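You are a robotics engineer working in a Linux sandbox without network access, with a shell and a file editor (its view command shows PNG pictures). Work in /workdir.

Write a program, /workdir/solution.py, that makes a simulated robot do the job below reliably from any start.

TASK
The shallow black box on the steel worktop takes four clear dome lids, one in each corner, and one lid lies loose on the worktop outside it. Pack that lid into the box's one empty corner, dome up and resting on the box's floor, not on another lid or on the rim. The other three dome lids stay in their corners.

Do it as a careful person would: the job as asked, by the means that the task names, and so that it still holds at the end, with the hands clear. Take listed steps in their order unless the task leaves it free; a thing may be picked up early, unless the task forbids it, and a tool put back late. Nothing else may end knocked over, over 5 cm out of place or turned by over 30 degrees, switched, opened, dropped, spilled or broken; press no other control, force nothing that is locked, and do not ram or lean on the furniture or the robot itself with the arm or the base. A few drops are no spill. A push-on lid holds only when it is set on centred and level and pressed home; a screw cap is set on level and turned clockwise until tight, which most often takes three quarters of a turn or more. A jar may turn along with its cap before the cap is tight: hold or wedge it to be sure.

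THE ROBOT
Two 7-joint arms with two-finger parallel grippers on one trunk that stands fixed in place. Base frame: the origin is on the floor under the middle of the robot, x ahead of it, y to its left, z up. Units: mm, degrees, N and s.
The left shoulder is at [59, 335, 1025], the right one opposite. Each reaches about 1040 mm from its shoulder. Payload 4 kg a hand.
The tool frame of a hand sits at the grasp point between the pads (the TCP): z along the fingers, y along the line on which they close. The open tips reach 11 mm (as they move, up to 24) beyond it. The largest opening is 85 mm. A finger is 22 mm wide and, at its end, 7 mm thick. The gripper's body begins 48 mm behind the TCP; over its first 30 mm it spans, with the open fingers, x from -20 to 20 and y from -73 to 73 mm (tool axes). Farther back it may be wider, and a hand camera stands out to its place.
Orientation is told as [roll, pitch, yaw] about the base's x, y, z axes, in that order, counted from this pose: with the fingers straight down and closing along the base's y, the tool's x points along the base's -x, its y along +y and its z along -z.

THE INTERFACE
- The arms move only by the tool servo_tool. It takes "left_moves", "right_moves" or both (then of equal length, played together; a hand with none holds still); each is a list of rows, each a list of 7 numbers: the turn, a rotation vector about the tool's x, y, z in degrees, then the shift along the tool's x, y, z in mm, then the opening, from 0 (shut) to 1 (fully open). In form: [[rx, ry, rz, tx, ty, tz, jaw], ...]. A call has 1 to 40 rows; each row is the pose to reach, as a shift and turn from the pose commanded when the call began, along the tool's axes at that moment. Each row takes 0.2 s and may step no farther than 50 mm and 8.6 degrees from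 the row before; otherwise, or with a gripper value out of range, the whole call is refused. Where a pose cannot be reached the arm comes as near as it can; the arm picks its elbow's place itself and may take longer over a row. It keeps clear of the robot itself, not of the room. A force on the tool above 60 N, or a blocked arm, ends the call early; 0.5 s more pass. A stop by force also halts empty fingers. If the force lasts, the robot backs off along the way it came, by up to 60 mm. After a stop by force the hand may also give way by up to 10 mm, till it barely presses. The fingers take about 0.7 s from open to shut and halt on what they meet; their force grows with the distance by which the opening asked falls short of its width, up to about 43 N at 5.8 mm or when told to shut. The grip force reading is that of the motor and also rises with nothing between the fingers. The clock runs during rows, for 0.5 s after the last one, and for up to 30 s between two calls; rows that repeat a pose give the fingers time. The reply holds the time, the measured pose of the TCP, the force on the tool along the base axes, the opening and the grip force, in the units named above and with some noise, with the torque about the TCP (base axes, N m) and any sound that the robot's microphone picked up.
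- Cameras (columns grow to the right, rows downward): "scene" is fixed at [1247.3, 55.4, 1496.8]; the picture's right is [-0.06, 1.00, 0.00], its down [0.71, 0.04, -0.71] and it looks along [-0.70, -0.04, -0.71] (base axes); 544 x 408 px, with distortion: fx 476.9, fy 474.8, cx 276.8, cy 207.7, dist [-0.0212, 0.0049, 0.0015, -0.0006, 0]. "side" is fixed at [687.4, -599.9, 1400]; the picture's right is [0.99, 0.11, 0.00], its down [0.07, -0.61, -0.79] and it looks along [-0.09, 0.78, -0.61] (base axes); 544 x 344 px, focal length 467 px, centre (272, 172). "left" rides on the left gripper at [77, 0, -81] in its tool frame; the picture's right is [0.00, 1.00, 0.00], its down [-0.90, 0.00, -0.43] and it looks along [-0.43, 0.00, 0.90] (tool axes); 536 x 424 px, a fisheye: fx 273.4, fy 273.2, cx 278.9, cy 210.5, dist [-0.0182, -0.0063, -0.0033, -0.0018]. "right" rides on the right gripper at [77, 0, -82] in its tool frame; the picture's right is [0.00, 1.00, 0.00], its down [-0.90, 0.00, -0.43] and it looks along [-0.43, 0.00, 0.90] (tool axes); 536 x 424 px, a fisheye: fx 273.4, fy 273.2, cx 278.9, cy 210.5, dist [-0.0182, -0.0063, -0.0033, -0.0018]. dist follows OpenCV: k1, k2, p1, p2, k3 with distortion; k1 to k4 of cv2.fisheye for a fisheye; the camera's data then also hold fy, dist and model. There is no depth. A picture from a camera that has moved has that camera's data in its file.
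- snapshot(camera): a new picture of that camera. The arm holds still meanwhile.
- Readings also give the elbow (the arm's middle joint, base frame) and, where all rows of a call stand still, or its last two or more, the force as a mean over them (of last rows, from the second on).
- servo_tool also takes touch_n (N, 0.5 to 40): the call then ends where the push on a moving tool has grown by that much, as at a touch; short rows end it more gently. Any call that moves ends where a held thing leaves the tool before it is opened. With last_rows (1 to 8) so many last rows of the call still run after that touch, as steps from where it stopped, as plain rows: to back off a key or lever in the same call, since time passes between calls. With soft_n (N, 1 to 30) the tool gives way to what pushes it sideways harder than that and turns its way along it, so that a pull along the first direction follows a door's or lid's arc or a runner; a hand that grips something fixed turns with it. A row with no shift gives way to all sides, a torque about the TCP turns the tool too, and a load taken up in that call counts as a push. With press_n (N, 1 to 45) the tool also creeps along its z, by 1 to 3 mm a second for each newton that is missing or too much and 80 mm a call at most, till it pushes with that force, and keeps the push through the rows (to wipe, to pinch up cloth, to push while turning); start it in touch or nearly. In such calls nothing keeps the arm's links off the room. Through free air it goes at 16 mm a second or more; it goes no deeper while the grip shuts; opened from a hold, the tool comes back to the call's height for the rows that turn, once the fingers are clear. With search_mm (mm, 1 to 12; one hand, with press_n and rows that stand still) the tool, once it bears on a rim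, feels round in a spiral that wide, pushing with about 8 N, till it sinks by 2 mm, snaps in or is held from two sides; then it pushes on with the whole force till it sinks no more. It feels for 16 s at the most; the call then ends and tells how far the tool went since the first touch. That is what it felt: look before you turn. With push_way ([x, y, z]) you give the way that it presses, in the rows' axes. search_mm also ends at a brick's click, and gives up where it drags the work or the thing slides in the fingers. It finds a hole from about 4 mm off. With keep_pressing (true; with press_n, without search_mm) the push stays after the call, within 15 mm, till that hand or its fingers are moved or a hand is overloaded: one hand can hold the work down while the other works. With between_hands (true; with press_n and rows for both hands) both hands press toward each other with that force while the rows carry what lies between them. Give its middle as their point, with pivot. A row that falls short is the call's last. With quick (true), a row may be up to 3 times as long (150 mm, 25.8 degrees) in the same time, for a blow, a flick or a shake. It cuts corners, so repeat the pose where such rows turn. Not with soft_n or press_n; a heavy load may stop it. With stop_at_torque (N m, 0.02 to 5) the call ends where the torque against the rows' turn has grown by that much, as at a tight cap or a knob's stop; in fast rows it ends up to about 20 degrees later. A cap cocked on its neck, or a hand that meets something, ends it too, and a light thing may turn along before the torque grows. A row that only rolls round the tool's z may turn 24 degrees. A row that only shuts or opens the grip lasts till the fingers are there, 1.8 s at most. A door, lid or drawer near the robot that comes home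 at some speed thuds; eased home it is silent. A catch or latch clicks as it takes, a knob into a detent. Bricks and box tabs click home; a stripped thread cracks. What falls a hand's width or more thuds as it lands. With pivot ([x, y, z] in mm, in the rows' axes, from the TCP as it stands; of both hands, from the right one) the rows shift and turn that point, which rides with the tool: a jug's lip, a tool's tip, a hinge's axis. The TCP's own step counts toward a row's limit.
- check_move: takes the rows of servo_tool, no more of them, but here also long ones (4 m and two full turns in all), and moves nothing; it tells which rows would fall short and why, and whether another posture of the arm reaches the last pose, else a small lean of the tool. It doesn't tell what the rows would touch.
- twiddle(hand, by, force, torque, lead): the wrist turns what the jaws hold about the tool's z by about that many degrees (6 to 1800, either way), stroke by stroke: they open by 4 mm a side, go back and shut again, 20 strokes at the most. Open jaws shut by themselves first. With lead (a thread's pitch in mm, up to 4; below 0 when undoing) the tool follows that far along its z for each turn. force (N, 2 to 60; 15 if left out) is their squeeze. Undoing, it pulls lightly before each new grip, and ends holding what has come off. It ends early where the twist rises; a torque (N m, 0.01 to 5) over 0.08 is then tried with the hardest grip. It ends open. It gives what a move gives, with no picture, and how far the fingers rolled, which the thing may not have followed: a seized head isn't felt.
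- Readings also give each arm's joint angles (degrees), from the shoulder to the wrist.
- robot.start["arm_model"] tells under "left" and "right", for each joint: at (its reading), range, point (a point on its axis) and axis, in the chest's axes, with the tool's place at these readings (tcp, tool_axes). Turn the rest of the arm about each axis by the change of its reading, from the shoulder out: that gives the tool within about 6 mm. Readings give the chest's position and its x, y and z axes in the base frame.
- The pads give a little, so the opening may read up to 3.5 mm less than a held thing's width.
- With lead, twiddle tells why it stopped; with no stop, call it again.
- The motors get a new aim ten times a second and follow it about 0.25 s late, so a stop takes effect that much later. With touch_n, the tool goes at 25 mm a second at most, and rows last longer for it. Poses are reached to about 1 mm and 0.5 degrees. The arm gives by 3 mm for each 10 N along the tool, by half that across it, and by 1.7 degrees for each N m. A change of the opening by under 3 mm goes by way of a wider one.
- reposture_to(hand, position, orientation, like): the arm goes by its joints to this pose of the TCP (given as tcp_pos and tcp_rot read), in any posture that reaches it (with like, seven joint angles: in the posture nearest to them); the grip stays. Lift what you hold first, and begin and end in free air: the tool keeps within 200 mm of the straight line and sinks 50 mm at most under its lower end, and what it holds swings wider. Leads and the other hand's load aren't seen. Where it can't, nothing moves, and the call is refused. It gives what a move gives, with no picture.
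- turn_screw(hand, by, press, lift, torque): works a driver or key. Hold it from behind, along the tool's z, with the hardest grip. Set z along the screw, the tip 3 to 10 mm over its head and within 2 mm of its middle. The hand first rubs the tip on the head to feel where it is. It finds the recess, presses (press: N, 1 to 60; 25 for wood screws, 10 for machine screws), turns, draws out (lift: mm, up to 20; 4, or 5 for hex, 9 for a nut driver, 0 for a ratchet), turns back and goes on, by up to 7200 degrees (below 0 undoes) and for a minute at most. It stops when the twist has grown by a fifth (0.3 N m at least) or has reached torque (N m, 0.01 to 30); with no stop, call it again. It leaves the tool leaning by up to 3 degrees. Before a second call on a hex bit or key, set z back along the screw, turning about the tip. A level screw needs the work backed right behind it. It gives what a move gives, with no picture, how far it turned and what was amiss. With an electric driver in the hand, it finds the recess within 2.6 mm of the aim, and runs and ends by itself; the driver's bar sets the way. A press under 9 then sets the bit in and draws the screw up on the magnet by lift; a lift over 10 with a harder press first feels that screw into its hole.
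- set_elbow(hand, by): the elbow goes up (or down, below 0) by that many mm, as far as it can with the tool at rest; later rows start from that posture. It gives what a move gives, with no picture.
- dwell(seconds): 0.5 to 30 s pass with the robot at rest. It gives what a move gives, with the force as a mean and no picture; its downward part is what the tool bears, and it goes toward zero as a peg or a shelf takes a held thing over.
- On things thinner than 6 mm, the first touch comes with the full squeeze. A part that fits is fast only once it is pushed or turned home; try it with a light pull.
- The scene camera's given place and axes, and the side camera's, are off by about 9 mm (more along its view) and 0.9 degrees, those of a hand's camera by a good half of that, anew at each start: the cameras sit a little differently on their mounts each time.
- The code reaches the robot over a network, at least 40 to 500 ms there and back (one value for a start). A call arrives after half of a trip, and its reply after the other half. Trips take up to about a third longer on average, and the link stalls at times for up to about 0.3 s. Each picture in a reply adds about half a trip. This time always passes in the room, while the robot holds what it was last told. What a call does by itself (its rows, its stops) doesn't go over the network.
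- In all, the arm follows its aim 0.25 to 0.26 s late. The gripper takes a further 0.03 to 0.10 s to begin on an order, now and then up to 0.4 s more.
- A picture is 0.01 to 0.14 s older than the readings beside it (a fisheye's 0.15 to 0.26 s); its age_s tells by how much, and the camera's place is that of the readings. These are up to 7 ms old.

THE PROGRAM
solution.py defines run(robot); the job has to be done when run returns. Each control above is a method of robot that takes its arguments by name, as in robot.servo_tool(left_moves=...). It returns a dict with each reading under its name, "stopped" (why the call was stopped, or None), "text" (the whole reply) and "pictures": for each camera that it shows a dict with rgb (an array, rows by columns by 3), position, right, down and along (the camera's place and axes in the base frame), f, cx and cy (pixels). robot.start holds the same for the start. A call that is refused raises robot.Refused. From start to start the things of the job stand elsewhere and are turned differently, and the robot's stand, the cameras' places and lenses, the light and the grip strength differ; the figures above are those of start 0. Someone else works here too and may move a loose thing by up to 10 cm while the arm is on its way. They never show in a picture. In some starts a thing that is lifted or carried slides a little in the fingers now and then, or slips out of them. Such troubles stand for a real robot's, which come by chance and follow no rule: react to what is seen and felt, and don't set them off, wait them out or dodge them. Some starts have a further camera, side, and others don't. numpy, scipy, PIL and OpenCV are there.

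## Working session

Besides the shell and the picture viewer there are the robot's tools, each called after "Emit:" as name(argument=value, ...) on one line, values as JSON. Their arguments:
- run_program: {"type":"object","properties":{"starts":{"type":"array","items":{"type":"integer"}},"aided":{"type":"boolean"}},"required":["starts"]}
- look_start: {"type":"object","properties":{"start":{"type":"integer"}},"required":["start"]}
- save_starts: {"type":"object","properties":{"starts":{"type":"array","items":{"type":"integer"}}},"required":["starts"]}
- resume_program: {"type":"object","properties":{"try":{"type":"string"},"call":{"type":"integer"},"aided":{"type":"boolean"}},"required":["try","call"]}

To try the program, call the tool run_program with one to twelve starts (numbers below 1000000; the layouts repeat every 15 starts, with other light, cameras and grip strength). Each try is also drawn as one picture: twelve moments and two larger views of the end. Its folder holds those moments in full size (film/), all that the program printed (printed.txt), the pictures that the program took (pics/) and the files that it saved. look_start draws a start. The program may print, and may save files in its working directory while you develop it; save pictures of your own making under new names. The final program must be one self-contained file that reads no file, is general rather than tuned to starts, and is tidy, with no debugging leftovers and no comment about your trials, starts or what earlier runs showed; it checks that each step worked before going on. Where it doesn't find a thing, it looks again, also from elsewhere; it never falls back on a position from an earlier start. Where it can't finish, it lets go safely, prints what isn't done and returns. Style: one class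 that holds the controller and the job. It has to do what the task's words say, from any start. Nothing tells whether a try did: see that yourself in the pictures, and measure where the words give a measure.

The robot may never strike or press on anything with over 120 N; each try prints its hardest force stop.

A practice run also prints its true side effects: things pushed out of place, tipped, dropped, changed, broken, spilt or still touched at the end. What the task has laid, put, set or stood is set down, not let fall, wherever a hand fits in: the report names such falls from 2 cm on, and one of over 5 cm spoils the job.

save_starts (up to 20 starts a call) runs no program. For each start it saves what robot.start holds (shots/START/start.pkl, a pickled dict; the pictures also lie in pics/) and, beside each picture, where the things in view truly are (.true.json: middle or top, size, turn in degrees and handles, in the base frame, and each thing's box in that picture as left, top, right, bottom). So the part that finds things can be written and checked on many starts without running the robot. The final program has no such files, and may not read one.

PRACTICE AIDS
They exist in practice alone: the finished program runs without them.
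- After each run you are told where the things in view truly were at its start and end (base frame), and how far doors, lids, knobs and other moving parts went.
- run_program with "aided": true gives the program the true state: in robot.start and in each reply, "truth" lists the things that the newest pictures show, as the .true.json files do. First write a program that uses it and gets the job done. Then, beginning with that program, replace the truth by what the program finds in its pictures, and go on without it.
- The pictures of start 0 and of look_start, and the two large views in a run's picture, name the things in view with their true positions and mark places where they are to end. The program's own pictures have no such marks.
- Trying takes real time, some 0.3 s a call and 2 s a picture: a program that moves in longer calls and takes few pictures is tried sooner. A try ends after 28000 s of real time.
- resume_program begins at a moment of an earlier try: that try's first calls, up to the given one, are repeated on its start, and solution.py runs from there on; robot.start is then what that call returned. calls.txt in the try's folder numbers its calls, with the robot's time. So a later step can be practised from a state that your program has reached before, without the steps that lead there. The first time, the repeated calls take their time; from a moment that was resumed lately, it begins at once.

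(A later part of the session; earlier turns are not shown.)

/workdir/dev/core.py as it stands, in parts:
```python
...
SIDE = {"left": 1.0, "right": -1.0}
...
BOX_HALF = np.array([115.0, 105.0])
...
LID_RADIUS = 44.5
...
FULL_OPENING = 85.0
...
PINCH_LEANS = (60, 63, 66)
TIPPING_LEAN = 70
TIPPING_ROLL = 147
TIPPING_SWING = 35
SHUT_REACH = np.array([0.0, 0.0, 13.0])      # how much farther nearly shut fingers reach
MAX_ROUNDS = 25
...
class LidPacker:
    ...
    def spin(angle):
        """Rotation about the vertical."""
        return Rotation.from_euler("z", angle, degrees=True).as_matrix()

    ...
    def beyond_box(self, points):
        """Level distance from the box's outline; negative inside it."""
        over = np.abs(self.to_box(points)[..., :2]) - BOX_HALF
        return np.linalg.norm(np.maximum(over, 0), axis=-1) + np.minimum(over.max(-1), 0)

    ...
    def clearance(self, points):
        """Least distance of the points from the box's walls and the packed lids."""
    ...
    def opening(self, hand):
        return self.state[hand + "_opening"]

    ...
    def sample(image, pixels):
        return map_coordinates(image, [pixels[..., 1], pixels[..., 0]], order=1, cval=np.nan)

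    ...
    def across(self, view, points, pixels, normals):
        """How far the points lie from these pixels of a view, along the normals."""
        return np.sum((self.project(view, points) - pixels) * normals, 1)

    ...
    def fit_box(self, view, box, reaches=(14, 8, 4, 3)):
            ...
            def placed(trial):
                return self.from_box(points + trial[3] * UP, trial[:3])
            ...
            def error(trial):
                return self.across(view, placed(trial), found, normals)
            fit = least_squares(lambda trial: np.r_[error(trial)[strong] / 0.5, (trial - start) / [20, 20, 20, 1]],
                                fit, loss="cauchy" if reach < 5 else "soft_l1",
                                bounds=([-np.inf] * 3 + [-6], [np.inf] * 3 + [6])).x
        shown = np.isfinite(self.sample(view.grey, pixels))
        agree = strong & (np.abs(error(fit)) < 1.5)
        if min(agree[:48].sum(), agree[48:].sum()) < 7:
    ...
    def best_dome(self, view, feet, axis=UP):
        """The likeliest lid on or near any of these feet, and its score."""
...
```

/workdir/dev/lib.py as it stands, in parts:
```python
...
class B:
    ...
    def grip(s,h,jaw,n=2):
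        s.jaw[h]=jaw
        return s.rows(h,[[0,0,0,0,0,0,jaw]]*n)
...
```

```bash
cd /workdir; sed -n 800,1200p dev/core.py; cat dev/harness.py; cat dev/t.sh
```

```text
        return grip

    def crossing_heading(self, gate):
        """The heading with one finger ahead of the lid and one behind it as it crosses the wall.

        A lid that slips there is then trapped between the fingers and the rim and cannot tumble.
        Gives the nearest one that the arm reaches, and how far off that is.
        """
        x, y, _ = self.nearest_wall(gate)[0]
        along = np.degrees(np.arctan2(y, x)) + 90
        options = [(abs((heading - along + 90) % 180 - 90), heading)
                   for heading in self.headings(self.grip, gate)]
        return min(options, default=(np.inf, None))[::-1]

    def nearest_pass(self, way):
        """How near a way comes to the middle of any packed lid."""
        return min(self.from_lids(np.linspace(*leg, 20)).min() for leg in pairwise(way))

    def way_cost(self, way):
        """The length of a way over the box, and more for passing near or over the packed lids."""
        length = sum(np.linalg.norm((last - first)[:2]) for first, last in pairwise(way))
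        nearest = self.nearest_pass(way)
        return length + 100 * (nearest < NEAR_LID) + 200 * (nearest < LID_RADIUS)

    def plan_way(self, place):
        """The places that the held lid passes over the box, from where it first has to be high."""
        start = self.held_foot()
        endings = [place], [self.from_box([0, 0, BOX_SHEET]), place]
        plain = min(([start, *ending] for ending in endings), key=self.way_cost)
        if self.beyond_box(start) < LID_RADIUS - 2:
            return plain
        nearest, farthest = min(start[0], place[0]) - 15, max(start[0], place[0], 900) + 15
        room, options = min(GATE, self.beyond_box(start)) - 3, [(np.inf, plain)]
        for ending, angle in product(endings, self.box[2] + np.arange(0, 360, 5)):
            ray = ending[0] + np.outer(np.arange(0, 400, 2), self.spin(angle)[:, 0])
            gate = ray[np.argmax(self.beyond_box(ray) > GATE)]
            free = self.beyond_box(np.linspace(start, gate, 30)).min() > room
            if free and nearest < gate[0] < farthest:
                cost = self.way_cost([gate, *ending]) + 0.1 * np.linalg.norm(gate - start)
                options.append((cost + self.crossing_heading(gate)[1], [gate, *ending]))
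        return min(options, key=lambda option: option[0])[1]

    # ------------------------------------------------------------------ handling the lid

    def held_foot(self):
        tcp, axes = self.pose(self.grip.hand)
        return tcp + axes @ self.grip.offset

    def held_axes(self):
        return self.pose(self.grip.hand)[1]

    def has_slid(self):
        """Notice a lid that has slid down in the fingers or out of them: the fingers close in."""
        grip = self.grip
        width = self.opening(grip.hand)
        if width < self.jaw[grip.hand] * FULL_OPENING + 0.6 or self.state[grip.hand + "_finger_force"] < 1.5:
            self.let_go()
            raise Slip("the lid slipped out of the fingers")
        if width > grip.width - 2.5:
            return False
        height = DOME_CENTRE + np.sqrt(max(DOME_RADIUS ** 2 - width ** 2 / 4, 0))
        grip.offset = grip.offset - (height - grip.height) * UP @ self.held_axes()
        grip.height, grip.width, grip.droop = height, width, grip.droop + 4
        return True

    def check_hold(self):
        if self.grip is not None and self.has_slid():
            raise Slip("the lid slid in the fingers")

    def aim_at(self, place):
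        """Choose the heading with which the held lid is to be set down at a place."""
        heading, _ = self.best_heading(self.grip, place, enough=7)
        if heading is None:
            raise Setback("the place for the lid is out of this hand's reach")
        self.grip.heading = heading

    def axes_over(self, place):
        """Tool axes for holding the lid over a place, as near to the chosen heading as can be."""
        grip = self.grip
        headings = self.headings(grip, place) or [grip.heading]
        return self.leaning(min(headings, key=lambda each: abs(each - grip.heading)), grip.lean)

    def holding_pose(self, place, height, axes):
        """Tool pose that holds the lid over a place, with its foot at a height above the worktop."""
        return np.array([place[0], place[1], WORKTOP_Z + height]) - axes @ self.grip.offset, axes

    def carry_to(self, place, height, axes, step=25.0, within=4.0):
        goal = self.holding_pose(place, height, axes)
        row = self.row_to(self.grip.hand, *goal)
        if np.linalg.norm(row[:3]) > 2 or np.linalg.norm(row[3:]) > within:
            self.go({self.grip.hand: goal}, within, step)

    def lift_to(self, height):
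        if self.held_foot()[2] < WORKTOP_Z + height - 3:
            self.carry_to(self.held_foot(), height, self.held_axes(), step=10.0, within=2.9)

    def hover_over_lid(self, grip):
        """Bring the open hand over the lid, and follow the lid till it is seen to stay put."""
        hand, steady = grip.hand, 0
        self.make_ready(hand)
        for _ in range(8):
            grip.heading, room = self.best_heading(grip, self.lid, 15, self.lid_axis)
            if room < 0:
                raise Setback("the lid has been moved out of this hand's reach")
            tcp, axes = self.grip_pose(self.lid, grip.heading, grip)
            self.go({hand: (tcp + (HOVER - grip.height) * UP, axes)}, step=25.0)
            span = 110 if self.lid[2] < WORKTOP_Z + 1 else 12
            seen = self.dome_near(self.look(hand), self.lid, span, 0.35, self.lid_axis)
            if seen is None:
                raise Setback("the lid is no longer under the hand")
            moved, self.lid = np.linalg.norm(seen - self.lid), seen
            steady = steady + 1 if moved < 6 else 0
            if steady > 1 or steady and moved < 1.5:
                return
        raise Setback("the lid does not lie still")

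    def pick_up(self, grip):
        hand = grip.hand
        self.hover_over_lid(grip)
        tcp, axes = self.grip_pose(self.lid, grip.heading, grip)
        self.go({hand: (tcp + (LID_HEIGHT + 6 - grip.height) * UP, axes)}, step=10.0)
        seen = self.dome_near(self.look(hand), self.lid, 12, 0.35, self.lid_axis)
        if seen is None or np.linalg.norm(seen - self.lid) > 6:
            raise Setback("the lid is not between the fingers")
        self.lid = seen
        self.failed_grips.append(grip)       # till the lid is felt to be held
        tcp, axes = self.grip_pose(self.lid, grip.heading, grip)
        for _ in range(2):
            if self.feel_down(hand, tcp, axes) or np.linalg.norm(tcp - self.pose(hand)[0]) < 1.5:
                break
        if np.linalg.norm(tcp - self.pose(hand)[0]) > 6:
            raise Setback("the fingers met something on their way down")
        self.set_opening(hand, GRIP_OPENING)
        tcp, axes = self.pose(hand)
        grip.offset = (self.lid - tcp) @ axes * [1, 0, 1]
        grip.width = self.opening(hand)
        grip.droop = LID_RADIUS * np.linalg.norm(self.lid_axis[:2])
        self.grip = grip
        self.check_hold()
        self.failed_grips.pop()

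    def carry_low(self, place):
        """Carry the lid just above the worktop toward a place, as far as the box leaves room."""
        self.lift_to(CARRY_LOW)
        first, first_axes = self.held_foot(), self.held_axes()
        last = np.array([place[0], place[1], WORKTOP_Z + CARRY_LOW])
        turn = Rotation.from_matrix(self.axes_over(place) @ first_axes.T).as_rotvec()
        points, goal = self.hand_points(FULL_OPENING) - self.grip.offset, None
        for share in np.linspace(0.02, 1.0, 50):
            foot = first + share * (last - first)
            axes = Rotation.from_rotvec(share * turn).as_matrix() @ first_axes
            if self.beyond_box(foot) < LID_RADIUS + 10 or self.clearance(foot + points @ axes.T) < 7:
                break
            goal = foot, CARRY_LOW, axes
        if goal is not None:
            self.carry_to(*goal)

    def feel_over(self, place, least_height, axes):
        """Carry the lid gently to over a place, and a little higher whenever it brushes the box."""
        hand = self.grip.hand
        for height in least_height + np.arange(0, 25, 4):
            self.lift_to(height)
            if self.state.get(hand + "_mean force", self.state[hand + "_ft_force"])[2] > BRUSH:
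                continue
            brushed = self.glide({hand: self.holding_pose(place, height, axes)}, touch_n=BRUSH)
            self.check_hold()
            if not brushed:
                return
        raise Setback("the lid does not pass over the box")

    def carry_over(self, place):
        """Carry the lid straight to a place, just above the walls and the lids on its way.

        The packed lids are too light to be felt, so it passes them in short strides.
        """
        foot = self.held_foot()
        if self.nearest_pass([foot, place]) > NEAR_LID:
            self.feel_over(place, OVER_RIM, self.axes_over(place))
            return
        strides = int(np.linalg.norm((place - foot)[:2]) / STRIDE) + 1
        for stop in np.linspace(foot, place, strides + 1)[1:]:
            self.feel_over(stop, OVER_LIDS + self.grip.droop, self.axes_over(stop))

    def look_into_corner(self):
        """From over the corner, note where the box and the lids are, the held one included."""
        view = self.look(self.grip.hand)
        self.follow_box(view)
        for corner, foot in self.packed.items():
            seen = self.dome_near(view, foot, 20, least=0.7)
            if seen is not None and np.linalg.norm(seen - foot) > 6:
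                self.packed[corner] = seen
        seen = self.dome_near(view, self.held_foot(), 20, least=0.4)
        if seen is not None and np.linalg.norm(seen - self.held_foot()) > 4:
            self.grip.offset += (seen - self.held_foot()) @ self.held_axes() * [1, 0, 1]

    def lower_onto(self, floor):
        """Lower the lid till it touches, and level one that droops; True if it got to this height."""
        grip, foot, axes = self.grip, self.held_foot(), self.held_axes()
        for height, step in ((floor + 8, 5.0), (floor - 8, 2.0)):
            if WORKTOP_Z + height < self.held_foot()[2]:
                goal = self.holding_pose(foot, height, axes)
                touched = self.feel_down(grip.hand, *goal, 6.0 if grip.droop else 2.5, step)
                self.has_slid()
                if touched:
                    break
        return self.held_foot()[2] < WORKTOP_Z + floor + 9 + grip.droop

    def let_go(self):
        hand = self.grip.hand
        self.lid, self.grip = self.held_foot(), None
        loose = self.opening(hand) + 5.5
        self.set_opening(hand, loose if loose < FULL_OPENING - 4 else FULL_OPENING)
        self.rise(hand, HOVER)

    def set_down(self):
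        """Lower a held lid onto whatever lies under it, and let go."""
        if self.grip is not None:
            self.lower_onto(0.0)
            self.let_go()

    def put_on_worktop(self):
        """Set the lid down at its relay spot, or as soon as can be if it needs a fresh grip."""
        grip, foot = self.grip, self.held_foot()
        if self.beyond_box(foot) < 0:
            self.carry_over(grip.spot)
        elif self.beyond_box(foot) < LID_RADIUS + 8:
            self.feel_over(self.beside_box(foot), foot[2] - WORKTOP_Z + 8, self.held_axes())
        elif not grip.droop:
            self.aim_at(grip.spot)
            self.carry_low(grip.spot)
        self.set_down()

    def bring_over_corner(self):
        """Carry the lid low up to the box, then over its wall and on to the empty corner."""
        grip, place = self.grip, self.free_place()
        gate, *way = self.plan_way(place)
        if self.beyond_box(self.held_foot()) > LID_RADIUS - 2:
            heading, _ = self.crossing_heading(gate)
            if heading is not None:
                grip.heading = heading
            self.carry_low(gate)
            self.follow_box(self.look(grip.hand))
            if np.linalg.norm(self.free_place() - place) > 12:
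                raise Setback("the box has moved")
            if np.linalg.norm((gate - self.held_foot())[:2]) > 20:
                way.insert(0, gate)
        for stop in way:
            self.carry_over(stop)

    def put_into_corner(self):
        self.bring_over_corner()
        for _ in range(3):
            self.aim_at(self.free_place())
            self.carry_over(self.free_place())
            self.look_into_corner()
            place = self.free_place()
            if np.linalg.norm((place - self.held_foot())[:2]) < 12:
                self.carry_to(place, OVER_RIM, self.held_axes(), step=8.0, within=2.0)
                if self.lower_onto(BOX_SHEET):
                    self.let_go()
                    return
        raise Setback("the lid does not go down into the corner")

    def deliver(self):
        """Take the held lid to its place. After a slide outside the box, it is gripped anew first."""
        while self.grip is not None:
            slid_outside = self.grip.droop > 0 and self.beyond_box(self.held_foot()) > 0
            try:
                if self.grip.spot is not None or slid_outside:
                    self.put_on_worktop()
                else:
                    self.put_into_corner()
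            except Slip as slip:
                print("Slip:", slip)

    # ------------------------------------------------------------------ turning the lid back over

    def plan_pinch(self):
        """The hand, the side of the upside-down lid on which it pinches the wall, and its pose."""
        points, options = self.hand_points(PINCH_OPENING) + SHUT_REACH, []
        for hand, side, swing, lean in product(HANDS, (1, -1), range(-40, 41, 8), PINCH_LEANS):
            heading = self.bearing(hand, self.lid) - swing * SIDE[hand]
            axes, depth = self.leaning(heading, lean), PINCH_LENGTH / np.tan(np.radians(lean))
            tip = self.lid + self.spin(heading) @ [8, -side * DOME_RADIUS, -depth]
            tcp = tip - axes @ (PAD_CORNER + SHUT_REACH)
            room = self.clearance(tcp + points @ axes.T)
            if room > 0 and self.spare_reach(hand, tcp, axes) > 0:
                worth = min(room, 5) + 0.3 * lean - 0.04 * abs(swing - 24) + 0.003 * SIDE[hand] * tcp[1]
                options.append((worth, hand, side, tcp, axes))
        if not options:
            raise Setback("no hand can pinch the lid that lies upside down")
        return max(options, key=lambda option: option[0])[1:]

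    def pinch_lid(self, hand, tcp, axes):
        """Take the upside-down lid by its wall and lift it."""
        self.make_ready(hand)
        self.go({hand: (tcp + HOVER * UP, axes)}, step=25.0)
        self.set_opening(hand, PINCH_OPENING)
        if self.feel_down(hand, tcp, axes):
            raise Setback("the fingers met something on their way down")
        self.set_opening(hand, 0)
        self.grip = SimpleNamespace(hand=hand, offset=np.zeros(3), width=0.0, droop=LID_RADIUS)
        self.go({hand: (tcp + HOVER * UP, axes)}, step=10.0)

    def tipping_place(self, hand, side):
        """A place and a heading for the hand, with bare worktop under the lid and the way back."""
        centre = self.from_box([0, 0, 0])
        way = (self.first_place - centre) / np.linalg.norm(self.first_place - centre)
        needed = np.array([[30, 0, 0], [-110, 70 * side, 0], [-200, 40 * side, 0]])
        for distance in range(180, 400, 10):
            spot = centre + distance * way + [20, 0, 0]
            heading = self.bearing(hand, spot) - TIPPING_SWING * SIDE[hand]
            if self.beyond_box(spot + needed @ self.spin(heading).T).min() > 70:
                break
        return spot + 38 * side * self.spin(heading)[:, 1], heading

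    def turn_lid_over(self):
        """Stand the pinched lid on its edge beside the box, and ease it off the fingers dome up."""
        hand, side, tcp, axes = self.plan_pinch()
        self.pinch_lid(hand, tcp, axes)
        place, heading = self.tipping_place(hand, side)
        high = place + (TRAVEL + 15) * UP
        self.go({hand: (high, self.leaning(heading, TIPPING_LEAN))}, within=8, step=25.0)
        for roll in (100 * self.roomy_roll(hand), -TIPPING_ROLL * side):
            self.go({hand: (high, self.leaning(heading, TIPPING_LEAN) @ self.spin(roll))}, within=8)
        if not self.feel_down(hand, place + 32 * UP, self.held_axes(), force=5.0):
            raise Setback("the lid's edge does not reach the worktop")
        ahead = self.spin(heading)[:, 0]
        self.lid, self.lid_axis, self.grip = place + 30 * ahead, UP, None
        for opening, back, lean in ((self.opening(hand) + 5, 25, 52), (PINCH_OPENING, 100, 42)):
            self.set_opening(hand, opening)
            axes = self.leaning(heading, lean) @ self.spin(180)
            self.feel_down(hand, place - back * ahead + 29 * UP, axes, force=8.0)
        self.rise(hand, HOVER)

    # ------------------------------------------------------------------ the job

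    def free_hands(self):
        for hand in HANDS:
            if self.jaw[hand] < 1.0:
                self.set_opening(hand, FULL_OPENING)
            self.rise(hand, TRAVEL)
            self.ease_arm(hand)

    def corner_fault(self, corner):
        """How far the lid of a corner stands off it; no lid counts for less than one in the way."""
        if corner not in self.packed:
            return ASTRAY + 7
        inward = (CORNERS[corner] - self.to_box(self.packed[corner])[:2]) * np.sign(CORNERS[corner])
        return inward.max()

    def work_round(self):
        """Take one lid a step nearer to its corner; True once the box is seen to be packed."""
        self.set_down()
        self.free_hands()
        self.inspect_box()
        self.corner = max(range(4), key=self.corner_fault)
        if self.corner_fault(self.corner) < ASTRAY:
            return True
        if self.corner in self.packed:
            self.lid, self.lid_axis = self.packed.pop(self.corner), UP
        else:
            self.find_loose_lid()
        if self.lid_axis[2] < 0:
            self.turn_lid_over()
            raise Setback("the lid lay upside down and had to be turned over")
        self.pick_up(self.plan_grip())
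        self.deliver()
        return False

    def withdraw(self):
        """Take the hands well clear of the worktop."""
        self.free_hands()
        for hand in HANDS:
            self.rise(hand, 150)
        self.go({hand: self.rest_pose(hand) for hand in HANDS}, within=30)

    def attempt(self, step):
        """What a step returns, or None after a setback."""
        try:
            return step()
        except (Setback, self.robot.Refused) as setback:
            print("Setback:", setback)
            self.setbacks += 1
            return None

    def run(self):
        self.turn_cameras_up()
        for _ in range(MAX_ROUNDS):
            done = self.attempt(self.work_round)
            if done or self.setbacks >= MAX_SETBACKS:
                break
        self.attempt(self.set_down)
        self.attempt(self.withdraw)
        print("Done: a lid stands in each corner of the box." if done
              else "Not done: the box does not hold a lid in each corner.")


def run(robot):
    LidPacker(robot).run()


# ---- practice harness
import pickle
_LOG=[]; _F=open('trace.txt','w')
def _p(*a): print(*a,file=_F,flush=True)
np.set_printoptions(precision=1,suppress=True,linewidth=200)
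class _Spy:
    def __init__(s,r): s.r=r; s.start=r.start; s.Refused=r.Refused; s.last=dict(r.start); s.n=0; _LOG.append(dict(cam=None,**r.start))
    def __getattr__(s,name):
        def call(**k):
            out=getattr(s.r,name)(**k); s.n+=1; s.last={**s.last,**out}
            if name=='snapshot':
                _LOG.append(dict(cam=k['camera'],call=s.n,**s.last))
                T=[(t['centre'],t['tilt'],t['foot_top_z'][0]) for t in out.get('truth',[]) if t['name']=='dome lid']
                _p(f'  #{s.n} snap',k['camera'],f'pic{len(_LOG)-1}',[t for t in T if t[0] not in s.__dict__.setdefault('packed',[])])
                s.packed+=[t[0] for t in T if t[2]==803 and out.get('time',0)<12]
            elif name=='reposture_to': _p(f'  #{s.n} t{out["time"]} REPOSTURE',k['hand'],out[k['hand']+'_tcp_pos'],out[k['hand']+'_tcp_rot'],out[k['hand']+'_joint angles'],out['stopped'])
            elif name=='check_move': _p(f'  #{s.n} check',out['text'][:170])
            else:
                for h in HANDS:
                    if h+'_moves' in k: _p(f'  #{s.n} t{out["time"]}',h,len(k[h+'_moves']),out[h+'_tcp_pos'],out[h+'_tcp_rot'],'op',out[h+'_opening'],out[h+'_finger_force'],'F',out[h+'_ft_force'],(out['stopped'] or '')[:110],[l for l in out['text'].split('\n') if 'sound' in l or 'heard' in l] or '')
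            return out
        return call
def _wrap(name,show):
    if not hasattr(LidPacker,name): return
    f=getattr(LidPacker,name)
    def g(self,*a,**k):
        try: r=f(self,*a,**k)
        except Setback as e: _p(name,'SETBACK',e); raise
        _p(name,show(self,r)); return r
    setattr(LidPacker,name,g)
_wrap('follow_box',lambda s,r:s.box)
_wrap('view_box_from_above',lambda s,r:(r,s.box,{c:s.to_box(f) for c,f in s.packed.items()}))
_wrap('confirm_lid',lambda s,r:(s.lid,(s.lid_axis*100).round()))
_wrap('plan_way',lambda s,r:[s.to_box(p) for p in r])
_wrap('plan_grip',lambda s,r:r)
_wrap('hover_over_lid',lambda s,r:s.lid)
_wrap('pick_up',lambda s,r:s.grip)
_wrap('look_into_corner',lambda s,r:(s.grip.offset,s.to_box(s.held_foot()),s.to_box(s.free_place())))
_wrap('lower_onto',lambda s,r:(r,s.held_foot()))
_wrap('put_on_worktop',lambda s,r:'')
_wrap('put_into_corner',lambda s,r:'')
_wrap('plan_pinch',lambda s,r:(r[0],r[1],r[2],r[3][:,2]*100))
_wrap('tipping_place',lambda s,r:r)
_wrap('upturned_near',lambda s,r:(r[0],round(float(r[1]),2)))
_wrap('turn_lid_over',lambda s,r:'')
_wrap('work_round',lambda s,r:r)
def run(robot):
    try: LidPacker(_Spy(robot)).run()
    finally: pickle.dump(_LOG,open('log.pkl','wb'))
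#!/bin/bash
# compact trace: t.sh run [from] [to]
sed -e 's/np.float64//g; s/array//g; s/namespace//; s/stopped in row \([0-9]*\) ([a-z]* hand): the force.*/TOUCH\1/; s/stopped in row \([0-9]*\) ([a-z]* hand): the held.*/LEFT\1/; s/\.0\([],)]\)/\1/g; s/\(worth=([-0-9]*\.[0-9]\)[0-9]*/\1/; s/  */ /g' /workdir/runs/$1/trace.txt | awk -v a=${2:-0} -v b=${3:-9999} '/^ #/{n=substr($1,2)+0} n>=a&&n<=b' | cut -c1-190
```

```bash
cd /workdir; awk 'length>100 {print FILENAME":"NR": "length": "$0}' dev/core.py; python3 - <<'E'
import ast,re
src=open('/workdir/dev/core.py').read()
t=ast.parse(src)
names=[n.name for n in ast.walk(t) if isinstance(n,ast.FunctionDef)]
consts=[tg.id for n in t.body if isinstance(n,ast.Assign) for tg in n.targets]
imps=[a.asname or a.name for n in t.body if isinstance(n,(ast.Import,ast.ImportFrom)) for a in n.names]
for n in names+consts+imps:
    c=len(re.findall(r'\b'+n+r'\b',src))
    if c<2: print('unused',n)
E
python3 --version
```

```text
dev/core.py:106: 104:         """Tool axes with level fingers that point along the heading, lean degrees off straight down."""
dev/core.py:144: 101:         """The outward normal of the box's wall that is nearest to a point, and the way out to it."""
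dev/core.py:147: 104:         return np.sign(local[axis]) * self.spin(self.box[2])[:, axis], BOX_HALF[axis] - abs(local[axis])
dev/core.py:217: 101:         """Move hands straight to their (position, axes), easing in and out; tells why it stopped."""
dev/core.py:376: 106:         contrast = self.sample(shade, pixels + 2.5 * normals) - self.sample(shade, pixels - 2.5 * normals)
dev/core.py:463: 115:             fit = least_squares(lambda trial: np.r_[error(trial)[strong] / 0.5, (trial - start) / [20, 20, 20, 1]],
dev/core.py:494: 101:         """Bring the box, with the lids in it, up to date from a view that shows two of its walls."""
dev/core.py:604: 101:         """Feet and axes of a lid at rest all round a place: flat, or leaning on the box or a lid."""
dev/core.py:676: 101:         guesses = sorted((self.best_dome(view, feet) for view in views), key=lambda guess: -guess[1])
dev/core.py:680: 101:         """Foot, axis and score of the loose lid, if all these views show it dome up near a place."""
dev/core.py:855: 109:         if width < self.jaw[grip.hand] * FULL_OPENING + 0.6 or self.state[grip.hand + "_finger_force"] < 1.5:
dev/core.py:883: 101:         """Tool pose that holds the lid over a place, with its foot at a height above the worktop."""
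dev/core.py:951: 101:             if self.beyond_box(foot) < LID_RADIUS + 10 or self.clearance(foot + points @ axes.T) < 7:
dev/core.py:996: 102:         """Lower the lid till it touches, and level one that droops; True if it got to this height."""
dev/core.py:1064: 102:         """Take the held lid to its place. After a slide outside the box, it is gripped anew first."""
dev/core.py:1087: 104:                 worth = min(room, 5) + 0.3 * lean - 0.04 * abs(swing - 24) + 0.003 * SIDE[hand] * tcp[1]
unused __init__
Python 3.13.15
```

```bash
cd /workdir; cp dev/core.py dev/core_v9a.py; python3 - <<'E'
p='/workdir/dev/core.py'
s=open(p).read()
def rep(a,b):
    global s
    assert s.count(a)==1,(s.count(a),a)
    s=s.replace(a,b)
rep('"""Tool axes with level fingers that point along the heading, lean degrees off straight down."""',
    '"""Tool axes with level fingers that point along the heading, leaning off straight down."""')
rep('"""The outward normal of the box\'s wall that is nearest to a point, and the way out to it."""',
    '"""The outward normal of the box\'s wall nearest to a point, and the way out to it."""')
rep('''        return np.sign(local[axis]) * self.spin(self.box[2])[:, axis], BOX_HALF[axis] - abs(local[axis])
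''','''        outward = np.sign(local[axis]) * self.spin(self.box[2])[:, axis]
        return outward, BOX_HALF[axis] - abs(local[axis])
''')
rep('"""Move hands straight to their (position, axes), easing in and out; tells why it stopped."""',
    '"""Ease hands straight to their (position, axes); tells why the move was stopped."""')
rep('''        contrast = self.sample(shade, pixels + 2.5 * normals) - self.sample(shade, pixels - 2.5 * normals)
        mount = np.r_[shifts[np.nan_to_num(contrast).clip(-0.5, 1.0).mean(1).argmax()], 0, 0, 0]
''','''        outside, inside = (self.sample(shade, pixels + step * normals) for step in (2.5, -2.5))
        contrast = np.nan_to_num(outside - inside).clip(-0.5, 1.0).mean(1)
        mount = np.r_[shifts[contrast.argmax()], 0, 0, 0]
''')
rep('''                return self.across(view, placed(trial), found, normals)
            fit = least_squares(lambda trial: np.r_[error(trial)[strong] / 0.5, (trial - start) / [20, 20, 20, 1]],
                                fit, loss="cauchy" if reach < 5 else "soft_l1",
''','''                return self.across(view, placed(trial), found, normals)

            def misfit(trial):
                return np.r_[error(trial)[strong] / 0.5, (trial - start) / [20, 20, 20, 1]]
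            fit = least_squares(misfit, fit, loss="cauchy" if reach < 5 else "soft_l1",
''')
rep('"""Bring the box, with the lids in it, up to date from a view that shows two of its walls."""',
    '"""Update the box, with the lids in it, from a view that shows two of its walls."""')
rep('"""Feet and axes of a lid at rest all round a place: flat, or leaning on the box or a lid."""',
    '"""Feet and axes of a lid at rest all round a place: flat, or leaning on box or lids."""')
rep('''        guesses = sorted((self.best_dome(view, feet) for view in views), key=lambda guess: -guess[1])
''','''        guesses = [self.best_dome(view, feet) for view in views]
        guesses.sort(key=lambda guess: -guess[1])
''')
rep('"""Foot, axis and score of the loose lid, if all these views show it dome up near a place."""',
    '"""Foot, axis and score of the loose lid, if all the views show it dome up near a place."""')
rep('''        width = self.opening(grip.hand)
        if width < self.jaw[grip.hand] * FULL_OPENING + 0.6 or self.state[grip.hand + "_finger_force"] < 1.5:
''','''        width, force = self.opening(grip.hand), self.state[grip.hand + "_finger_force"]
        if width < self.jaw[grip.hand] * FULL_OPENING + 0.6 or force < 1.5:
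''')
rep('"""Tool pose that holds the lid over a place, with its foot at a height above the worktop."""',
    '"""Tool pose that holds the lid over a place, its foot at a height above the worktop."""')
rep('''            if self.beyond_box(foot) < LID_RADIUS + 10 or self.clearance(foot + points @ axes.T) < 7:
''','''            room = self.clearance(foot + points @ axes.T)
            if room < 7 or self.beyond_box(foot) < LID_RADIUS + 10:
''')
rep('"""Lower the lid till it touches, and level one that droops; True if it got to this height."""',
    '"""Lower the lid till it touches, and level one that droops; True if it got this low."""')
rep('"""Take the held lid to its place. After a slide outside the box, it is gripped anew first."""',
    '"""Take the held lid to its place; after a slide outside the box, set it down at once."""')
rep('''                worth = min(room, 5) + 0.3 * lean - 0.04 * abs(swing - 24) + 0.003 * SIDE[hand] * tcp[1]
                options.append((worth, hand, side, tcp, axes))
''','''                ease = 0.003 * SIDE[hand] * tcp[1] - 0.04 * abs(swing - 24)
                options.append((min(room, 5) + 0.3 * lean + ease, hand, side, tcp, axes))
''')
rep('''TIPPING_LEAN = 70
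TIPPING_ROLL = 147
TIPPING_SWING = 35
''','''TIPPING_LEAN = 70                            # the hand that stands such a lid on its edge: its lean,
TIPPING_ROLL = 147                           # ... its roll round the fingers
TIPPING_SWING = 35                           # ... and how far it points inward of the arm's line
''')
s=s.replace('''TIPPING_LEAN = 70                            # the hand that stands such a lid on its edge: its lean,''','''TIPPING_LEAN = 70                            # to stand such a lid on its edge: the hand's lean,''')
open(p,'w').write(s)
E
awk 'length>100 {print FILENAME":"NR": "length": "$0}' dev/core.py; python3 -c "import ast;ast.parse(open('/workdir/dev/core.py').read())"; cp dev/core.py dev/core_v9.py; cat dev/core.py dev/harness.py > solution.py
```

```text
(no output)
```

Emit:
run_program(starts=[225,226,227,228,229,230,231,232,233,234,235,236], aided=true)

```text
start 225: the program ran to its end; ended at 96 s after 37 calls; force stops 0; side effects: none; picture: runs/040_start225/film.png
truly, at the start (base frame, mm): dome lid middle [820.0, -122.0, 822.0], turned -117.0 degrees; lid caddy middle [802.0, 164.0, 818.0], turned 2.0 degrees; dome lid middle [745.0, 212.0, 825.0], turned 2.0 degrees
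truly, at the end (base frame, mm): dome lid middle [749.0, 116.0, 825.0], turned -81.0 degrees; lid caddy middle [802.0, 164.0, 818.0], turned 2.0 degrees; dome lid middle [745.0, 212.0, 825.0], turned 2.0 degrees; coffee cup middle [761.0, -637.0, 834.0], turned -178.0 degrees
truly, parts that move: kettle switch turns from 0 (shut) to 14 (open) degrees: 0 at the start, 0 to 0 on the way, 0 at the end; kettle lid turns from 0 (shut) to 82 (open) degrees: -0 at the start, -0 to -0 on the way, -0 at the end
Done: a lid stands in each corner of the box.

start 226: the program ran to its end; ended at 155 s after 67 calls; force stops 0; side effects: none; picture: runs/040_start226/film.png
truly, at the start (base frame, mm): dome lid middle [808.0, -329.0, 822.0], turned -158.0 degrees; lid caddy middle [852.0, 292.0, 818.0], turned -102.0 degrees; dome lid middle [792.0, 249.0, 825.0], turned -102.0 degrees
truly, at the end (base frame, mm): dome lid middle [816.0, 356.0, 825.0], turned -79.0 degrees; lid caddy middle [852.0, 292.0, 818.0], turned -102.0 degrees; dome lid middle [792.0, 249.0, 825.0], turned -102.0 degrees; coffee cup middle [811.0, -587.0, 834.0], turned -178.0 degrees
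truly, parts that move: kettle switch turns from 0 (shut) to 14 (open) degrees: 0 at the start, 0 to 0 on the way, 0 at the end; kettle lid turns from 0 (shut) to 82 (open) degrees: -0 at the start, -0 to -0 on the way, -0 at the end
Done: a lid stands in each corner of the box.

start 227: the program ran to its end; ended at 277 s after 128 calls; force stops 0; side effects: none; picture: runs/040_start227/film.png
truly, at the start (base frame, mm): dome lid middle [803.0, -130.0, 822.0], turned -83.0 degrees; lid caddy middle [773.0, 253.0, 818.0], turned -176.0 degrees; dome lid middle [715.0, 299.0, 825.0], turned -176.0 degrees; dome lid middle [722.0, 199.0, 825.0], turned -176.0 degrees; dome lid middle [831.0, 207.0, 825.0], turned -176.0 degrees
truly, at the end (base frame, mm): dome lid middle [824.0, 305.0, 825.0], turned 32.0 degrees; lid caddy middle [773.0, 254.0, 818.0], turned -176.0 degrees; dome lid middle [710.0, 301.0, 825.0], turned -175.0 degrees; dome lid middle [722.0, 200.0, 825.0], turned -176.0 degrees; coffee cup middle [761.0, -587.0, 834.0], turned -178.0 degrees
truly, parts that move: kettle switch turns from 0 (shut) to 14 (open) degrees: 0 at the start, 0 to 0 on the way, 0 at the end; kettle lid turns from 0 (shut) to 82 (open) degrees: -0 at the start, -0 to -0 on the way, -0 at the end
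Slip: the lid slid in the fingers
Slip: the lid slid in the fingers
Slip: the lid slipped out of the fingers
Slip: the lid slipped out of the fingers
Done: a lid stands in each corner of the box.

start 228: the program ran to its end; ended at 128 s after 48 calls; force stops 0; side effects: none; picture: runs/040_start228/film.png
truly, at the start (base frame, mm): dome lid middle [766.0, -25.0, 822.0], turned -31.0 degrees; lid caddy middle [808.0, 373.0, 818.0], turned 120.0 degrees; dome lid middle [737.0, 395.0, 825.0], turned 120.0 degrees; dome lid middle [793.0, 300.0, 825.0], turned 120.0 degrees
truly, at the end (base frame, mm): dome lid middle [877.0, 349.0, 825.0], turned -17.0 degrees; lid caddy middle [808.0, 373.0, 818.0], turned 120.0 degrees; dome lid middle [737.0, 395.0, 825.0], turned 120.0 degrees; dome lid middle [793.0, 300.0, 825.0], turned 120.0 degrees; dome lid middle [824.0, 446.0, 825.0], turned 120.0 degrees; coffee cup middle [811.0, -537.0, 834.0], turned -178.0 degrees
truly, parts that move: kettle switch turns from 0 (shut) to 14 (open) degrees: 0 at the start, 0 to 0 on the way, 0 at the end; kettle lid turns from 0 (shut) to 82 (open) degrees: -0 at the start, -0 to -0 on the way, -0 at the end
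Setback: the lid has been moved out of this hand's reach
Done: a lid stands in each corner of the box.

start 229: the program ran to its end; ended at 102 s after 40 calls; force stops 0; side effects: none; picture: runs/040_start229/film.png
truly, at the start (base frame, mm): dome lid middle [777.0, -207.0, 822.0], turned 65.0 degrees; lid caddy middle [792.0, 77.0, 818.0], turned 6.0 degrees; dome lid middle [732.0, 120.0, 825.0], turned 6.0 degrees; dome lid middle [841.0, 133.0, 825.0], turned 6.0 degrees; dome lid middle [852.0, 33.0, 825.0], turned 6.0 degrees
truly, at the end (base frame, mm): dome lid middle [742.0, 22.0, 825.0], turned 101.0 degrees; lid caddy middle [792.0, 77.0, 818.0], turned 6.0 degrees; dome lid middle [732.0, 120.0, 825.0], turned 6.0 degrees
truly, parts that move: kettle switch turns from 0 (shut) to 14 (open) degrees: 0 at the start, 0 to 0 on the way, 0 at the end; kettle lid turns from 0 (shut) to 82 (open) degrees: -0 at the start, -0 to -0 on the way, -0 at the end
Slip: the lid slid in the fingers
Done: a lid stands in each corner of the box.

start 230: the program ran to its end; ended at 155 s after 65 calls; force stops 0; side effects: none; picture: runs/040_start230/film.png
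truly, at the start (base frame, mm): dome lid middle [853.0, -204.0, 822.0], turned 100.0 degrees; lid caddy middle [901.0, 291.0, 818.0], turned -11.0 degrees
truly, at the end (base frame, mm): dome lid middle [841.0, 255.0, 825.0], turned -176.0 degrees; lid caddy middle [901.0, 291.0, 818.0], turned -11.0 degrees; dome lid middle [857.0, 351.0, 825.0], turned -11.0 degrees; coffee cup middle [861.0, -537.0, 834.0], turned -178.0 degrees
truly, parts that move: kettle switch turns from 0 (shut) to 14 (open) degrees: 0 at the start, 0 to 0 on the way, 0 at the end; kettle lid turns from 0 (shut) to 82 (open) degrees: -0 at the start, -0 to -0 on the way, -0 at the end
Done: a lid stands in each corner of the box.

start 231: the program ran to its end; ended at 154 s after 60 calls; force stops 0; side effects: none; picture: runs/040_start231/film.png
truly, at the start (base frame, mm): dome lid middle [829.0, -258.0, 822.0], turned -46.0 degrees; lid caddy middle [903.0, 309.0, 818.0], turned 6.0 degrees; dome lid middle [843.0, 353.0, 825.0], turned 6.0 degrees
truly, at the end (base frame, mm): dome lid middle [855.0, 254.0, 825.0], turned -63.0 degrees; lid caddy middle [903.0, 309.0, 818.0], turned 6.0 degrees; dome lid middle [843.0, 353.0, 825.0], turned 6.0 degrees
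truly, parts that move: kettle switch turns from 0 (shut) to 14 (open) degrees: 0 at the start, 0 to 0 on the way, 0 at the end; kettle lid turns from 0 (shut) to 82 (open) degrees: -0 at the start, -0 to -0 on the way, -0 at the end
Slip: the lid slipped out of the fingers
Done: a lid stands in each corner of the box.

start 232: the program ran to its end; ended at 114 s after 46 calls; force stops 0; side effects: none; picture: runs/040_start232/film.png
truly, at the start (base frame, mm): dome lid middle [797.0, -180.0, 822.0], turned -99.0 degrees; lid caddy middle [866.0, 116.0, 818.0], turned 95.0 degrees
truly, at the end (base frame, mm): dome lid middle [920.0, 63.0, 825.0], turned -104.0 degrees; lid caddy middle [866.0, 116.0, 818.0], turned 95.0 degrees; dome lid middle [811.0, 166.0, 825.0], turned 95.0 degrees
truly, parts that move: kettle switch turns from 0 (shut) to 14 (open) degrees: 0 at the start, 0 to 0 on the way, 0 at the end; kettle lid turns from 0 (shut) to 82 (open) degrees: -0 at the start, -0 to -0 on the way, -0 at the end; right bar fridge door turns from 0 (shut) to 105 (open) degrees: 0 at the start, 0 to 0 on the way, 0 at the end
Setback: the lid is no longer under the hand
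Done: a lid stands in each corner of the box.

start 233: the program ran to its end; ended at 441 s after 214 calls; force stops 0; side effects: none; picture: runs/040_start233/film.png
truly, at the start (base frame, mm): dome lid middle [801.0, -279.0, 822.0], turned 141.0 degrees; lid caddy middle [823.0, -28.0, 818.0], turned 7.0 degrees; dome lid middle [762.0, 15.0, 825.0], turned 7.0 degrees
truly, at the end (base frame, mm): dome lid middle [951.0, -182.0, 822.0], turned -149.0 degrees; lid caddy middle [823.0, -28.0, 818.0], turned 7.0 degrees; coffee cup middle [811.0, -587.0, 834.0], turned -178.0 degrees
truly, parts that move: kettle switch turns from 0 (shut) to 14 (open) degrees: 0 at the start, 0 to 0 on the way, 0 at the end; kettle lid turns from 0 (shut) to 82 (open) degrees: -0 at the start, -0 to -0 on the way, -0 at the end
Slip: the lid slipped out of the fingers
Setback: the loose lid was not found
Setback: the loose lid was not found
Setback: the loose lid was not found
Setback: the loose lid was not found
Setback: the loose lid was not found
Setback: the loose lid was not found
Setback: the loose lid was not found
Not done: the box does not hold a lid in each corner.

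start 234: the program ran to its end; ended at 165 s after 69 calls; force stops 0; side effects: none; picture: runs/040_start234/film.png
truly, at the start (base frame, mm): dome lid middle [840.0, -368.0, 822.0], turned -126.0 degrees; lid caddy middle [888.0, 62.0, 818.0], turned 124.0 degrees
truly, at the end (base frame, mm): dome lid middle [957.0, 43.0, 825.0], turned -90.0 degrees; lid caddy middle [888.0, 62.0, 818.0], turned 124.0 degrees
truly, parts that move: kettle switch turns from 0 (shut) to 14 (open) degrees: 0 at the start, 0 to 0 on the way, 0 at the end; kettle lid turns from 0 (shut) to 82 (open) degrees: -0 at the start, -0 to -0 on the way, -0 at the end
Done: a lid stands in each corner of the box.

start 235: the program ran to its end; ended at 148 s after 60 calls; force stops 0; side effects: none; picture: runs/040_start235/film.png
truly, at the start (base frame, mm): dome lid middle [931.0, -135.0, 822.0], turned 10.0 degrees; lid caddy middle [829.0, 334.0, 818.0], turned 123.0 degrees; dome lid middle [757.0, 353.0, 825.0], turned 123.0 degrees; dome lid middle [817.0, 261.0, 825.0], turned 123.0 degrees; dome lid middle [841.0, 407.0, 825.0], turned 123.0 degrees
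truly, at the end (base frame, mm): dome lid middle [903.0, 315.0, 825.0], turned 39.0 degrees; lid caddy middle [829.0, 334.0, 818.0], turned 123.0 degrees; dome lid middle [757.0, 353.0, 825.0], turned 123.0 degrees; dome lid middle [841.0, 407.0, 825.0], turned 123.0 degrees; dome lid middle [817.0, 261.0, 825.0], turned 123.0 degrees; coffee cup middle [811.0, -587.0, 834.0], turned -178.0 degrees
truly, parts that move: kettle switch turns from 0 (shut) to 14 (open) degrees: 0 at the start, 0 to 0 on the way, 0 at the end; kettle lid turns from 0 (shut) to 82 (open) degrees: -0 at the start, -0 to -0 on the way, -0 at the end
Done: a lid stands in each corner of the box.

start 236: the program ran to its end; ended at 100 s after 42 calls; force stops 0; side effects: none; picture: runs/040_start236/film.png
truly, at the start (base frame, mm): dome lid middle [777.0, -5.0, 822.0], turned 40.0 degrees; lid caddy middle [837.0, 239.0, 818.0], turned -172.0 degrees; dome lid middle [776.0, 281.0, 825.0], turned -172.0 degrees; dome lid middle [790.0, 182.0, 825.0], turned -172.0 degrees
truly, at the end (base frame, mm): dome lid middle [887.0, 294.0, 825.0], turned 25.0 degrees; lid caddy middle [837.0, 239.0, 818.0], turned -172.0 degrees; dome lid middle [776.0, 281.0, 825.0], turned -172.0 degrees; coffee cup middle [811.0, -587.0, 834.0], turned -178.0 degrees; dome lid middle [790.0, 182.0, 825.0], turned -172.0 degrees
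truly, parts that move: kettle switch turns from 0 (shut) to 14 (open) degrees: 0 at the start, 0 to 0 on the way, 0 at the end; kettle lid turns from 0 (shut) to 82 (open) degrees: -0 at the start, -0 to -0 on the way, -0 at the end
Done: a lid stands in each corner of the box.
```

```bash
cd /workdir; dev/t.sh 040_start233 0 70
```

```text
 #1 t3.5 left 9 [450.4, 90.4, 1115.3] [0.2, 0.1, -180] op 84.9 0.1 F [0.8, 0.3, -0.7] 
 #1 t3.5 right 9 [449.7, -304.4, 1084.8] [-0.2, 0, 179.8] op 85.1 0.0 F [-0.5, -0.3, -0.2] 
 #2 t6.5 left 12 [689.6, 231.2, 1080.2] [-0.2, 39.8, -180] op 84.9 0.1 F [-0.6, 0.7, -0.5] 
 #2 t6.5 right 12 [690.6, -228.2, 1079.8] [0.4, 39.8, -179.5] op 85.1 0.1 F [-0.4, 0.6, -0.3] 
 #3 snap left pic1 [([801, -279, 822], 0, 800), ([762, 15, 825], 0, 803), ([884, -71, 825], 0, 803), ([872, 28, 825], 0, 803)]
 #4 snap right pic2 [([801, -279, 822], 0, 800)]
 #5 t10.4 left 10 [519.9, 400.1, 1080] [0.1, 30.1, -180] op 84.9 0.0 F [-0.4, 0, 0.6] 
 #6 t12.8 right 9 [752.7, -58.5, 1018.5] [0, 32.4, -158.6] op 85.1 0.0 F [0.6, -0.4, 0] 
 #7 snap right pic3 [([801, -279, 822], 0, 800)]
view_box_from_above (True, ([822.3, -27.8, 6.8]), {0: ([55.6, 50.3, 3. ]), 1: ([-55., 51., 3.]), 3: ([ 55.9, -50.3, 3. ])})
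 #8 t18.8 right 12 [745.6, -328.2, 972.1] [0.1, 31.9, -175.6] op 85.1 0.0 F [-0.4, -0.4, 0.2] 
 #9 snap right pic4 [([801, -279, 822], 0, 800)]
 #10 t20.7 right 5 [740, -238.4, 970.5] [0.1, 31.9, -175.5] op 85.1 0.1 F [-0.8, 0.1, 0] 
 #11 snap right pic5 [([801, -279, 822], 0, 800)]
confirm_lid (([ 800.9, -278.4, 800. ]), ([ 0., 0., 100.]))
plan_grip (hand='right', lean=30, height=11, spot=None, worth=(-0.4))
 #12 t29.1 right 7 [802.7, -278, 887.2] [-0.4, 30, -175.6] op 85.1 0.0 F [-0.6, 0.6, 0.2] 
 #13 snap right pic6 [([801, -279, 822], 0, 800)]
hover_over_lid [ 799.9 -278.9 800. ]
 #14 t31.0 right 4 [804.3, -278.6, 866.3] [0.1, 29.8, -174.9] op 85.1 0.1 F [-0.8, -0.6, 0.4] 
 #15 snap right pic7 [([801, -279, 822], 0, 800)]
 #16 t34.3 right 12 [804, -278.8, 826.6] [0.4, 30.2, -174.7] op 85.1 0.1 F [0.4, 0.3, -0.4] 
 #17 t35.5 right 2 [804, -278.8, 826.9] [0.4, 30.2, -174.7] op 80.7 32.6 F [-0.2, -0.3, 1] 
pick_up (hand='right', lean=30, height=11, spot=None, worth=(-0.4), heading=5, offset=([-17. , -0. , 21.3]), width=80.7, droop=(0))
plan_way [([ -55.3, -166.5, 3. ]), ([-55.3, -48.5, 3. ])]
 #18 t37.1 right 4 [803.9, -278.1, 844.5] [0.4, 30.2, -174.7] op 80.7 32.9 F [-1, 0.5, -0.1] 
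 #19 t38.7 right 5 [791.2, -202.5, 843.6] [-0.4, 30.1, -175.1] op 80.7 32.8 F [0.7, -0.1, 0.8] 
 #20 snap right pic8 [([788, -203, 839], 1, 816)]
follow_box [822.4 -27.6 6.7]
 #21 t40.7 right 5 [791.3, -202.8, 872.2] [-0.4, 30.1, -175.1] op 80.7 33.4 F [0.7, 0.1, -0.3] 
 #22 t42.3 right 6 [789.8, -184, 870.2] [-0.5, 30.1, -175.1] op 57.4 0.2 F [0, -0.3, -0.5] LEFT2
 #23 t43.5 right 2 [789.8, -184.1, 870.3] [-0.4, 30.1, -175.1] op 62.9 0.0 F [1, 0.8, -0.4] 
 #24 t44.6 right 3 [790.4, -184.7, 890.1] [-0.4, 30.1, -175.1] op 62.9 0.1 F [-0.7, 0.6, 0.2] 
put_into_corner SETBACK the lid slipped out of the fingers
work_round False
 #25 t45.8 right 2 [789.8, -185.7, 890] [-0.4, 30.1, -175.1] op 85.3 0.1 F [0.1, 0, 0.9] 
 #26 t47.4 right 5 [790, -185.2, 925.9] [-0.4, 30.1, -175.1] op 85.3 0.0 F [0.7, -0.3, 0.5] 
 #27 t49.5 right 8 [750.8, -54.5, 1019.9] [0.2, 31.9, -158.4] op 85.3 0.0 F [-0.4, 0.4, 0.6] 
 #28 snap right pic9 [([951, -182, 822], 180, 800)]
view_box_from_above (True, ([822.3, -27.2, 6.8]), {0: ([55.5, 50.3, 3. ]), 1: ([-55. , 50.9, 3. ]), 3: ([ 55.7, -50.3, 3. ])})
 #29 t53.2 right 9 [736.6, -240.4, 970.1] [-0.4, 32.2, -168.4] op 85.3 0.0 F [0.1, 0.9, 0.2] 
 #30 snap right pic10 [([951, -182, 822], 180, 800)]
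 #31 t55.5 right 5 [718.2, -152.3, 966.9] [0, 31.8, -168.5] op 85.3 0.0 F [0.4, 0.6, -0.1] 
 #32 snap right pic11 [([951, -182, 822], 180, 800)]
upturned_near (([ 829.8, -240.2, 844. ]), 0.22)
 #33 t61.3 right 8 [773.8, -318.3, 994.3] [-0.1, 31.9, -172.8] op 85.3 0.1 F [0.3, 0.2, -0.5] 
 #34 snap right pic12 [([951, -182, 822], 180, 800)]
 #35 t63.7 right 7 [756.2, -178.8, 987.1] [0.2, 32.3, -173] op 85.3 0.0 F [0.9, -0.3, -0.6] 
 #36 snap right pic13 [([951, -182, 822], 180, 800)]
upturned_near (([ 831.8, -304.2, 844. ]), 0.22)
confirm_lid (None, ([ 0., 0., 100.]))
 #37 t67.0 left 10 [689.4, 230.7, 1079.8] [0.1, 39.8, -179.8] op 84.9 0.0 F [-0.3, -0.3, -1] 
 #37 t67.0 right 10 [690.2, -229.5, 1080.6] [0.1, 39.6, 179.7] op 85.3 0.1 F [-0.7, 1.3, -0.2] 
 #38 snap left pic14 [([951, -182, 822], 180, 800)]
 #39 snap right pic15 [([951, -182, 822], 180, 800)]
 #40 t72.7 left 6 [740.3, 138.6, 1000.6] [-0.1, 40.3, 179.7] op 84.9 0.1 F [0.2, 0.7, 0.8] 
 #40 t72.7 right 6 [740.8, -139.1, 1000.3] [-0.1, 40, 180] op 85.3 0.1 F [0.7, -0.9, 0.7] 
 #41 snap left pic16 [([951, -182, 822], 180, 800)]
 #42 snap right pic17 [([951, -182, 822], 180, 800)]
 #43 t79.6 left 12 [720.3, 420.5, 1019.6] [0.3, 40.1, -179.6] op 84.9 0.0 F [0.8, 0.7, 0.3] 
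 #43 t79.6 right 12 [718.5, -419.8, 1018.9] [-0.1, 40.2, 180] op 85.3 0.1 F [0.5, -0.2, 0.1] 
 #44 snap left pic18 [([951, -182, 822], 180, 800)]
 #45 snap right pic19 [([951, -182, 822], 180, 800)]
 #46 t85.9 left 8 [639.7, 319.6, 1130.7] [0, 39.8, -179.9] op 84.9 0.1 F [-0.1, 0.2, -0.4] 
 #46 t85.9 right 8 [640.7, -320.2, 1129.9] [0, 40.2, 180] op 85.3 0.1 F [0.8, -0.1, -0.2] 
 #47 snap left pic20 [([951, -182, 822], 180, 800)]
 #48 snap right pic21 [([951, -182, 822], 180, 800)]
 #49 t92.1 left 7 [520.9, 401.2, 1081.1] [-0.3, 30.1, 179.5] op 84.9 0.1 F [-0.2, -0.4, 0.9] 
 #50 t95.3 right 13 [783.1, -93.7, 968.3] [0.3, 31.6, -158.3] op 85.3 0.1 F [0.5, 0.6, 0.3] 
 #51 snap right pic22 [([951, -182, 822], 180, 800)]
 #52 t97.2 right 5 [750.7, -7.7, 971.2] [-0.3, 32, -158.5] op 85.3 0.2 F [0.1, -0.2, 1.3] 
 #53 snap right pic23 [([951, -182, 822], 180, 800)]
upturned_near (([759.3, 109.8, 844. ]), 0.2)
 #54 t104.6 right 19 [522.3, -399.8, 1081.1] [0.2, 30.1, -179.6] op 85.3 0.2 F [-0.6, -0.6, 0.2] 
 #55 t108.3 left 16 [674.1, 63.9, 989] [0.3, 32, 162.4] op 84.9 0.0 F [0.2, 1.1, 0] 
 #56 snap left pic24 [([951, -182, 822], 180, 800)]
 #57 t110.8 left 7 [719, 196.8, 991.5] [0.1, 32, 162.3] op 84.9 0.1 F [-0.2, 0, 0.7] 
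 #58 snap left pic25 [([951, -182, 822], 180, 800)]
upturned_near (([822.3, 113.8, 844. ]), 0.24)
confirm_lid (None, ([ 0., 0., 100.]))
work_round SETBACK the loose lid was not found
 #59 t114.5 left 13 [517.9, 400.7, 1079.2] [0, 30.1, 179.8] op 84.9 0.1 F [-0.8, 0.1, -0.5] 
 #60 t118.5 right 17 [750, -56, 1019.1] [-0.2, 32.3, -158.4] op 85.3 0.0 F [-0.2, -0.2, -0.1] 
 #61 snap right pic26 [([951, -182, 822], 180, 800)]
view_box_from_above (True, ([821.8, -27.3, 6.8]), {0: ([55.4, 50.2, 3. ]), 1: ([-55. , 50.9, 3. ]), 3: ([ 55.6, -50.3, 3. ])})
 #62 t122.0 left 10 [691.3, 229.6, 1079.7] [-0.1, 40, -179.9] op 84.9 0.0 F [0.7, -0.2, 0.4] 
 #62 t122.0 right 10 [689.3, -229.1, 1081.1] [0.2, 39.8, -179.9] op 85.3 0.0 F [0.4, -0.7, -0.6] 
 #63 snap left pic27 [([951, -182, 822], 180, 800)]
 #64 snap right pic28 [([951, -182, 822], 180, 800)]
 #65 t127.3 left 6 [741, 140.2, 999.9] [-0.1, 40, -179.9] op 84.9 0.0 F [0.5, -0.5, -1] 
 #65 t127.3 right 6 [739.8, -141.2, 998.8] [0.1, 40.2, -180] op 85.3 0.0 F [0, -0.6, -0.3] 
 #66 snap left pic29 [([951, -182, 822], 180, 800)]
 #67 snap right pic30 [([951, -182, 822], 180, 800)]
 #68 t134.5 left 12 [719.9, 420.9, 1019.9] [-0.2, 40, 179.5] op 84.9 0.0 F [-1.1, -0.2, 0.1] 
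 #68 t134.5 right 12 [721.8, -419.7, 1019.5] [-0.2, 39.8, -179.8] op 85.3 0.1 F [-1.2, -0.1, -1.2] 
 #69 snap left pic31 [([951, -182, 822], 180, 800)]
 #70 snap right pic32 [([951, -182, 822], 180, 800)]
```

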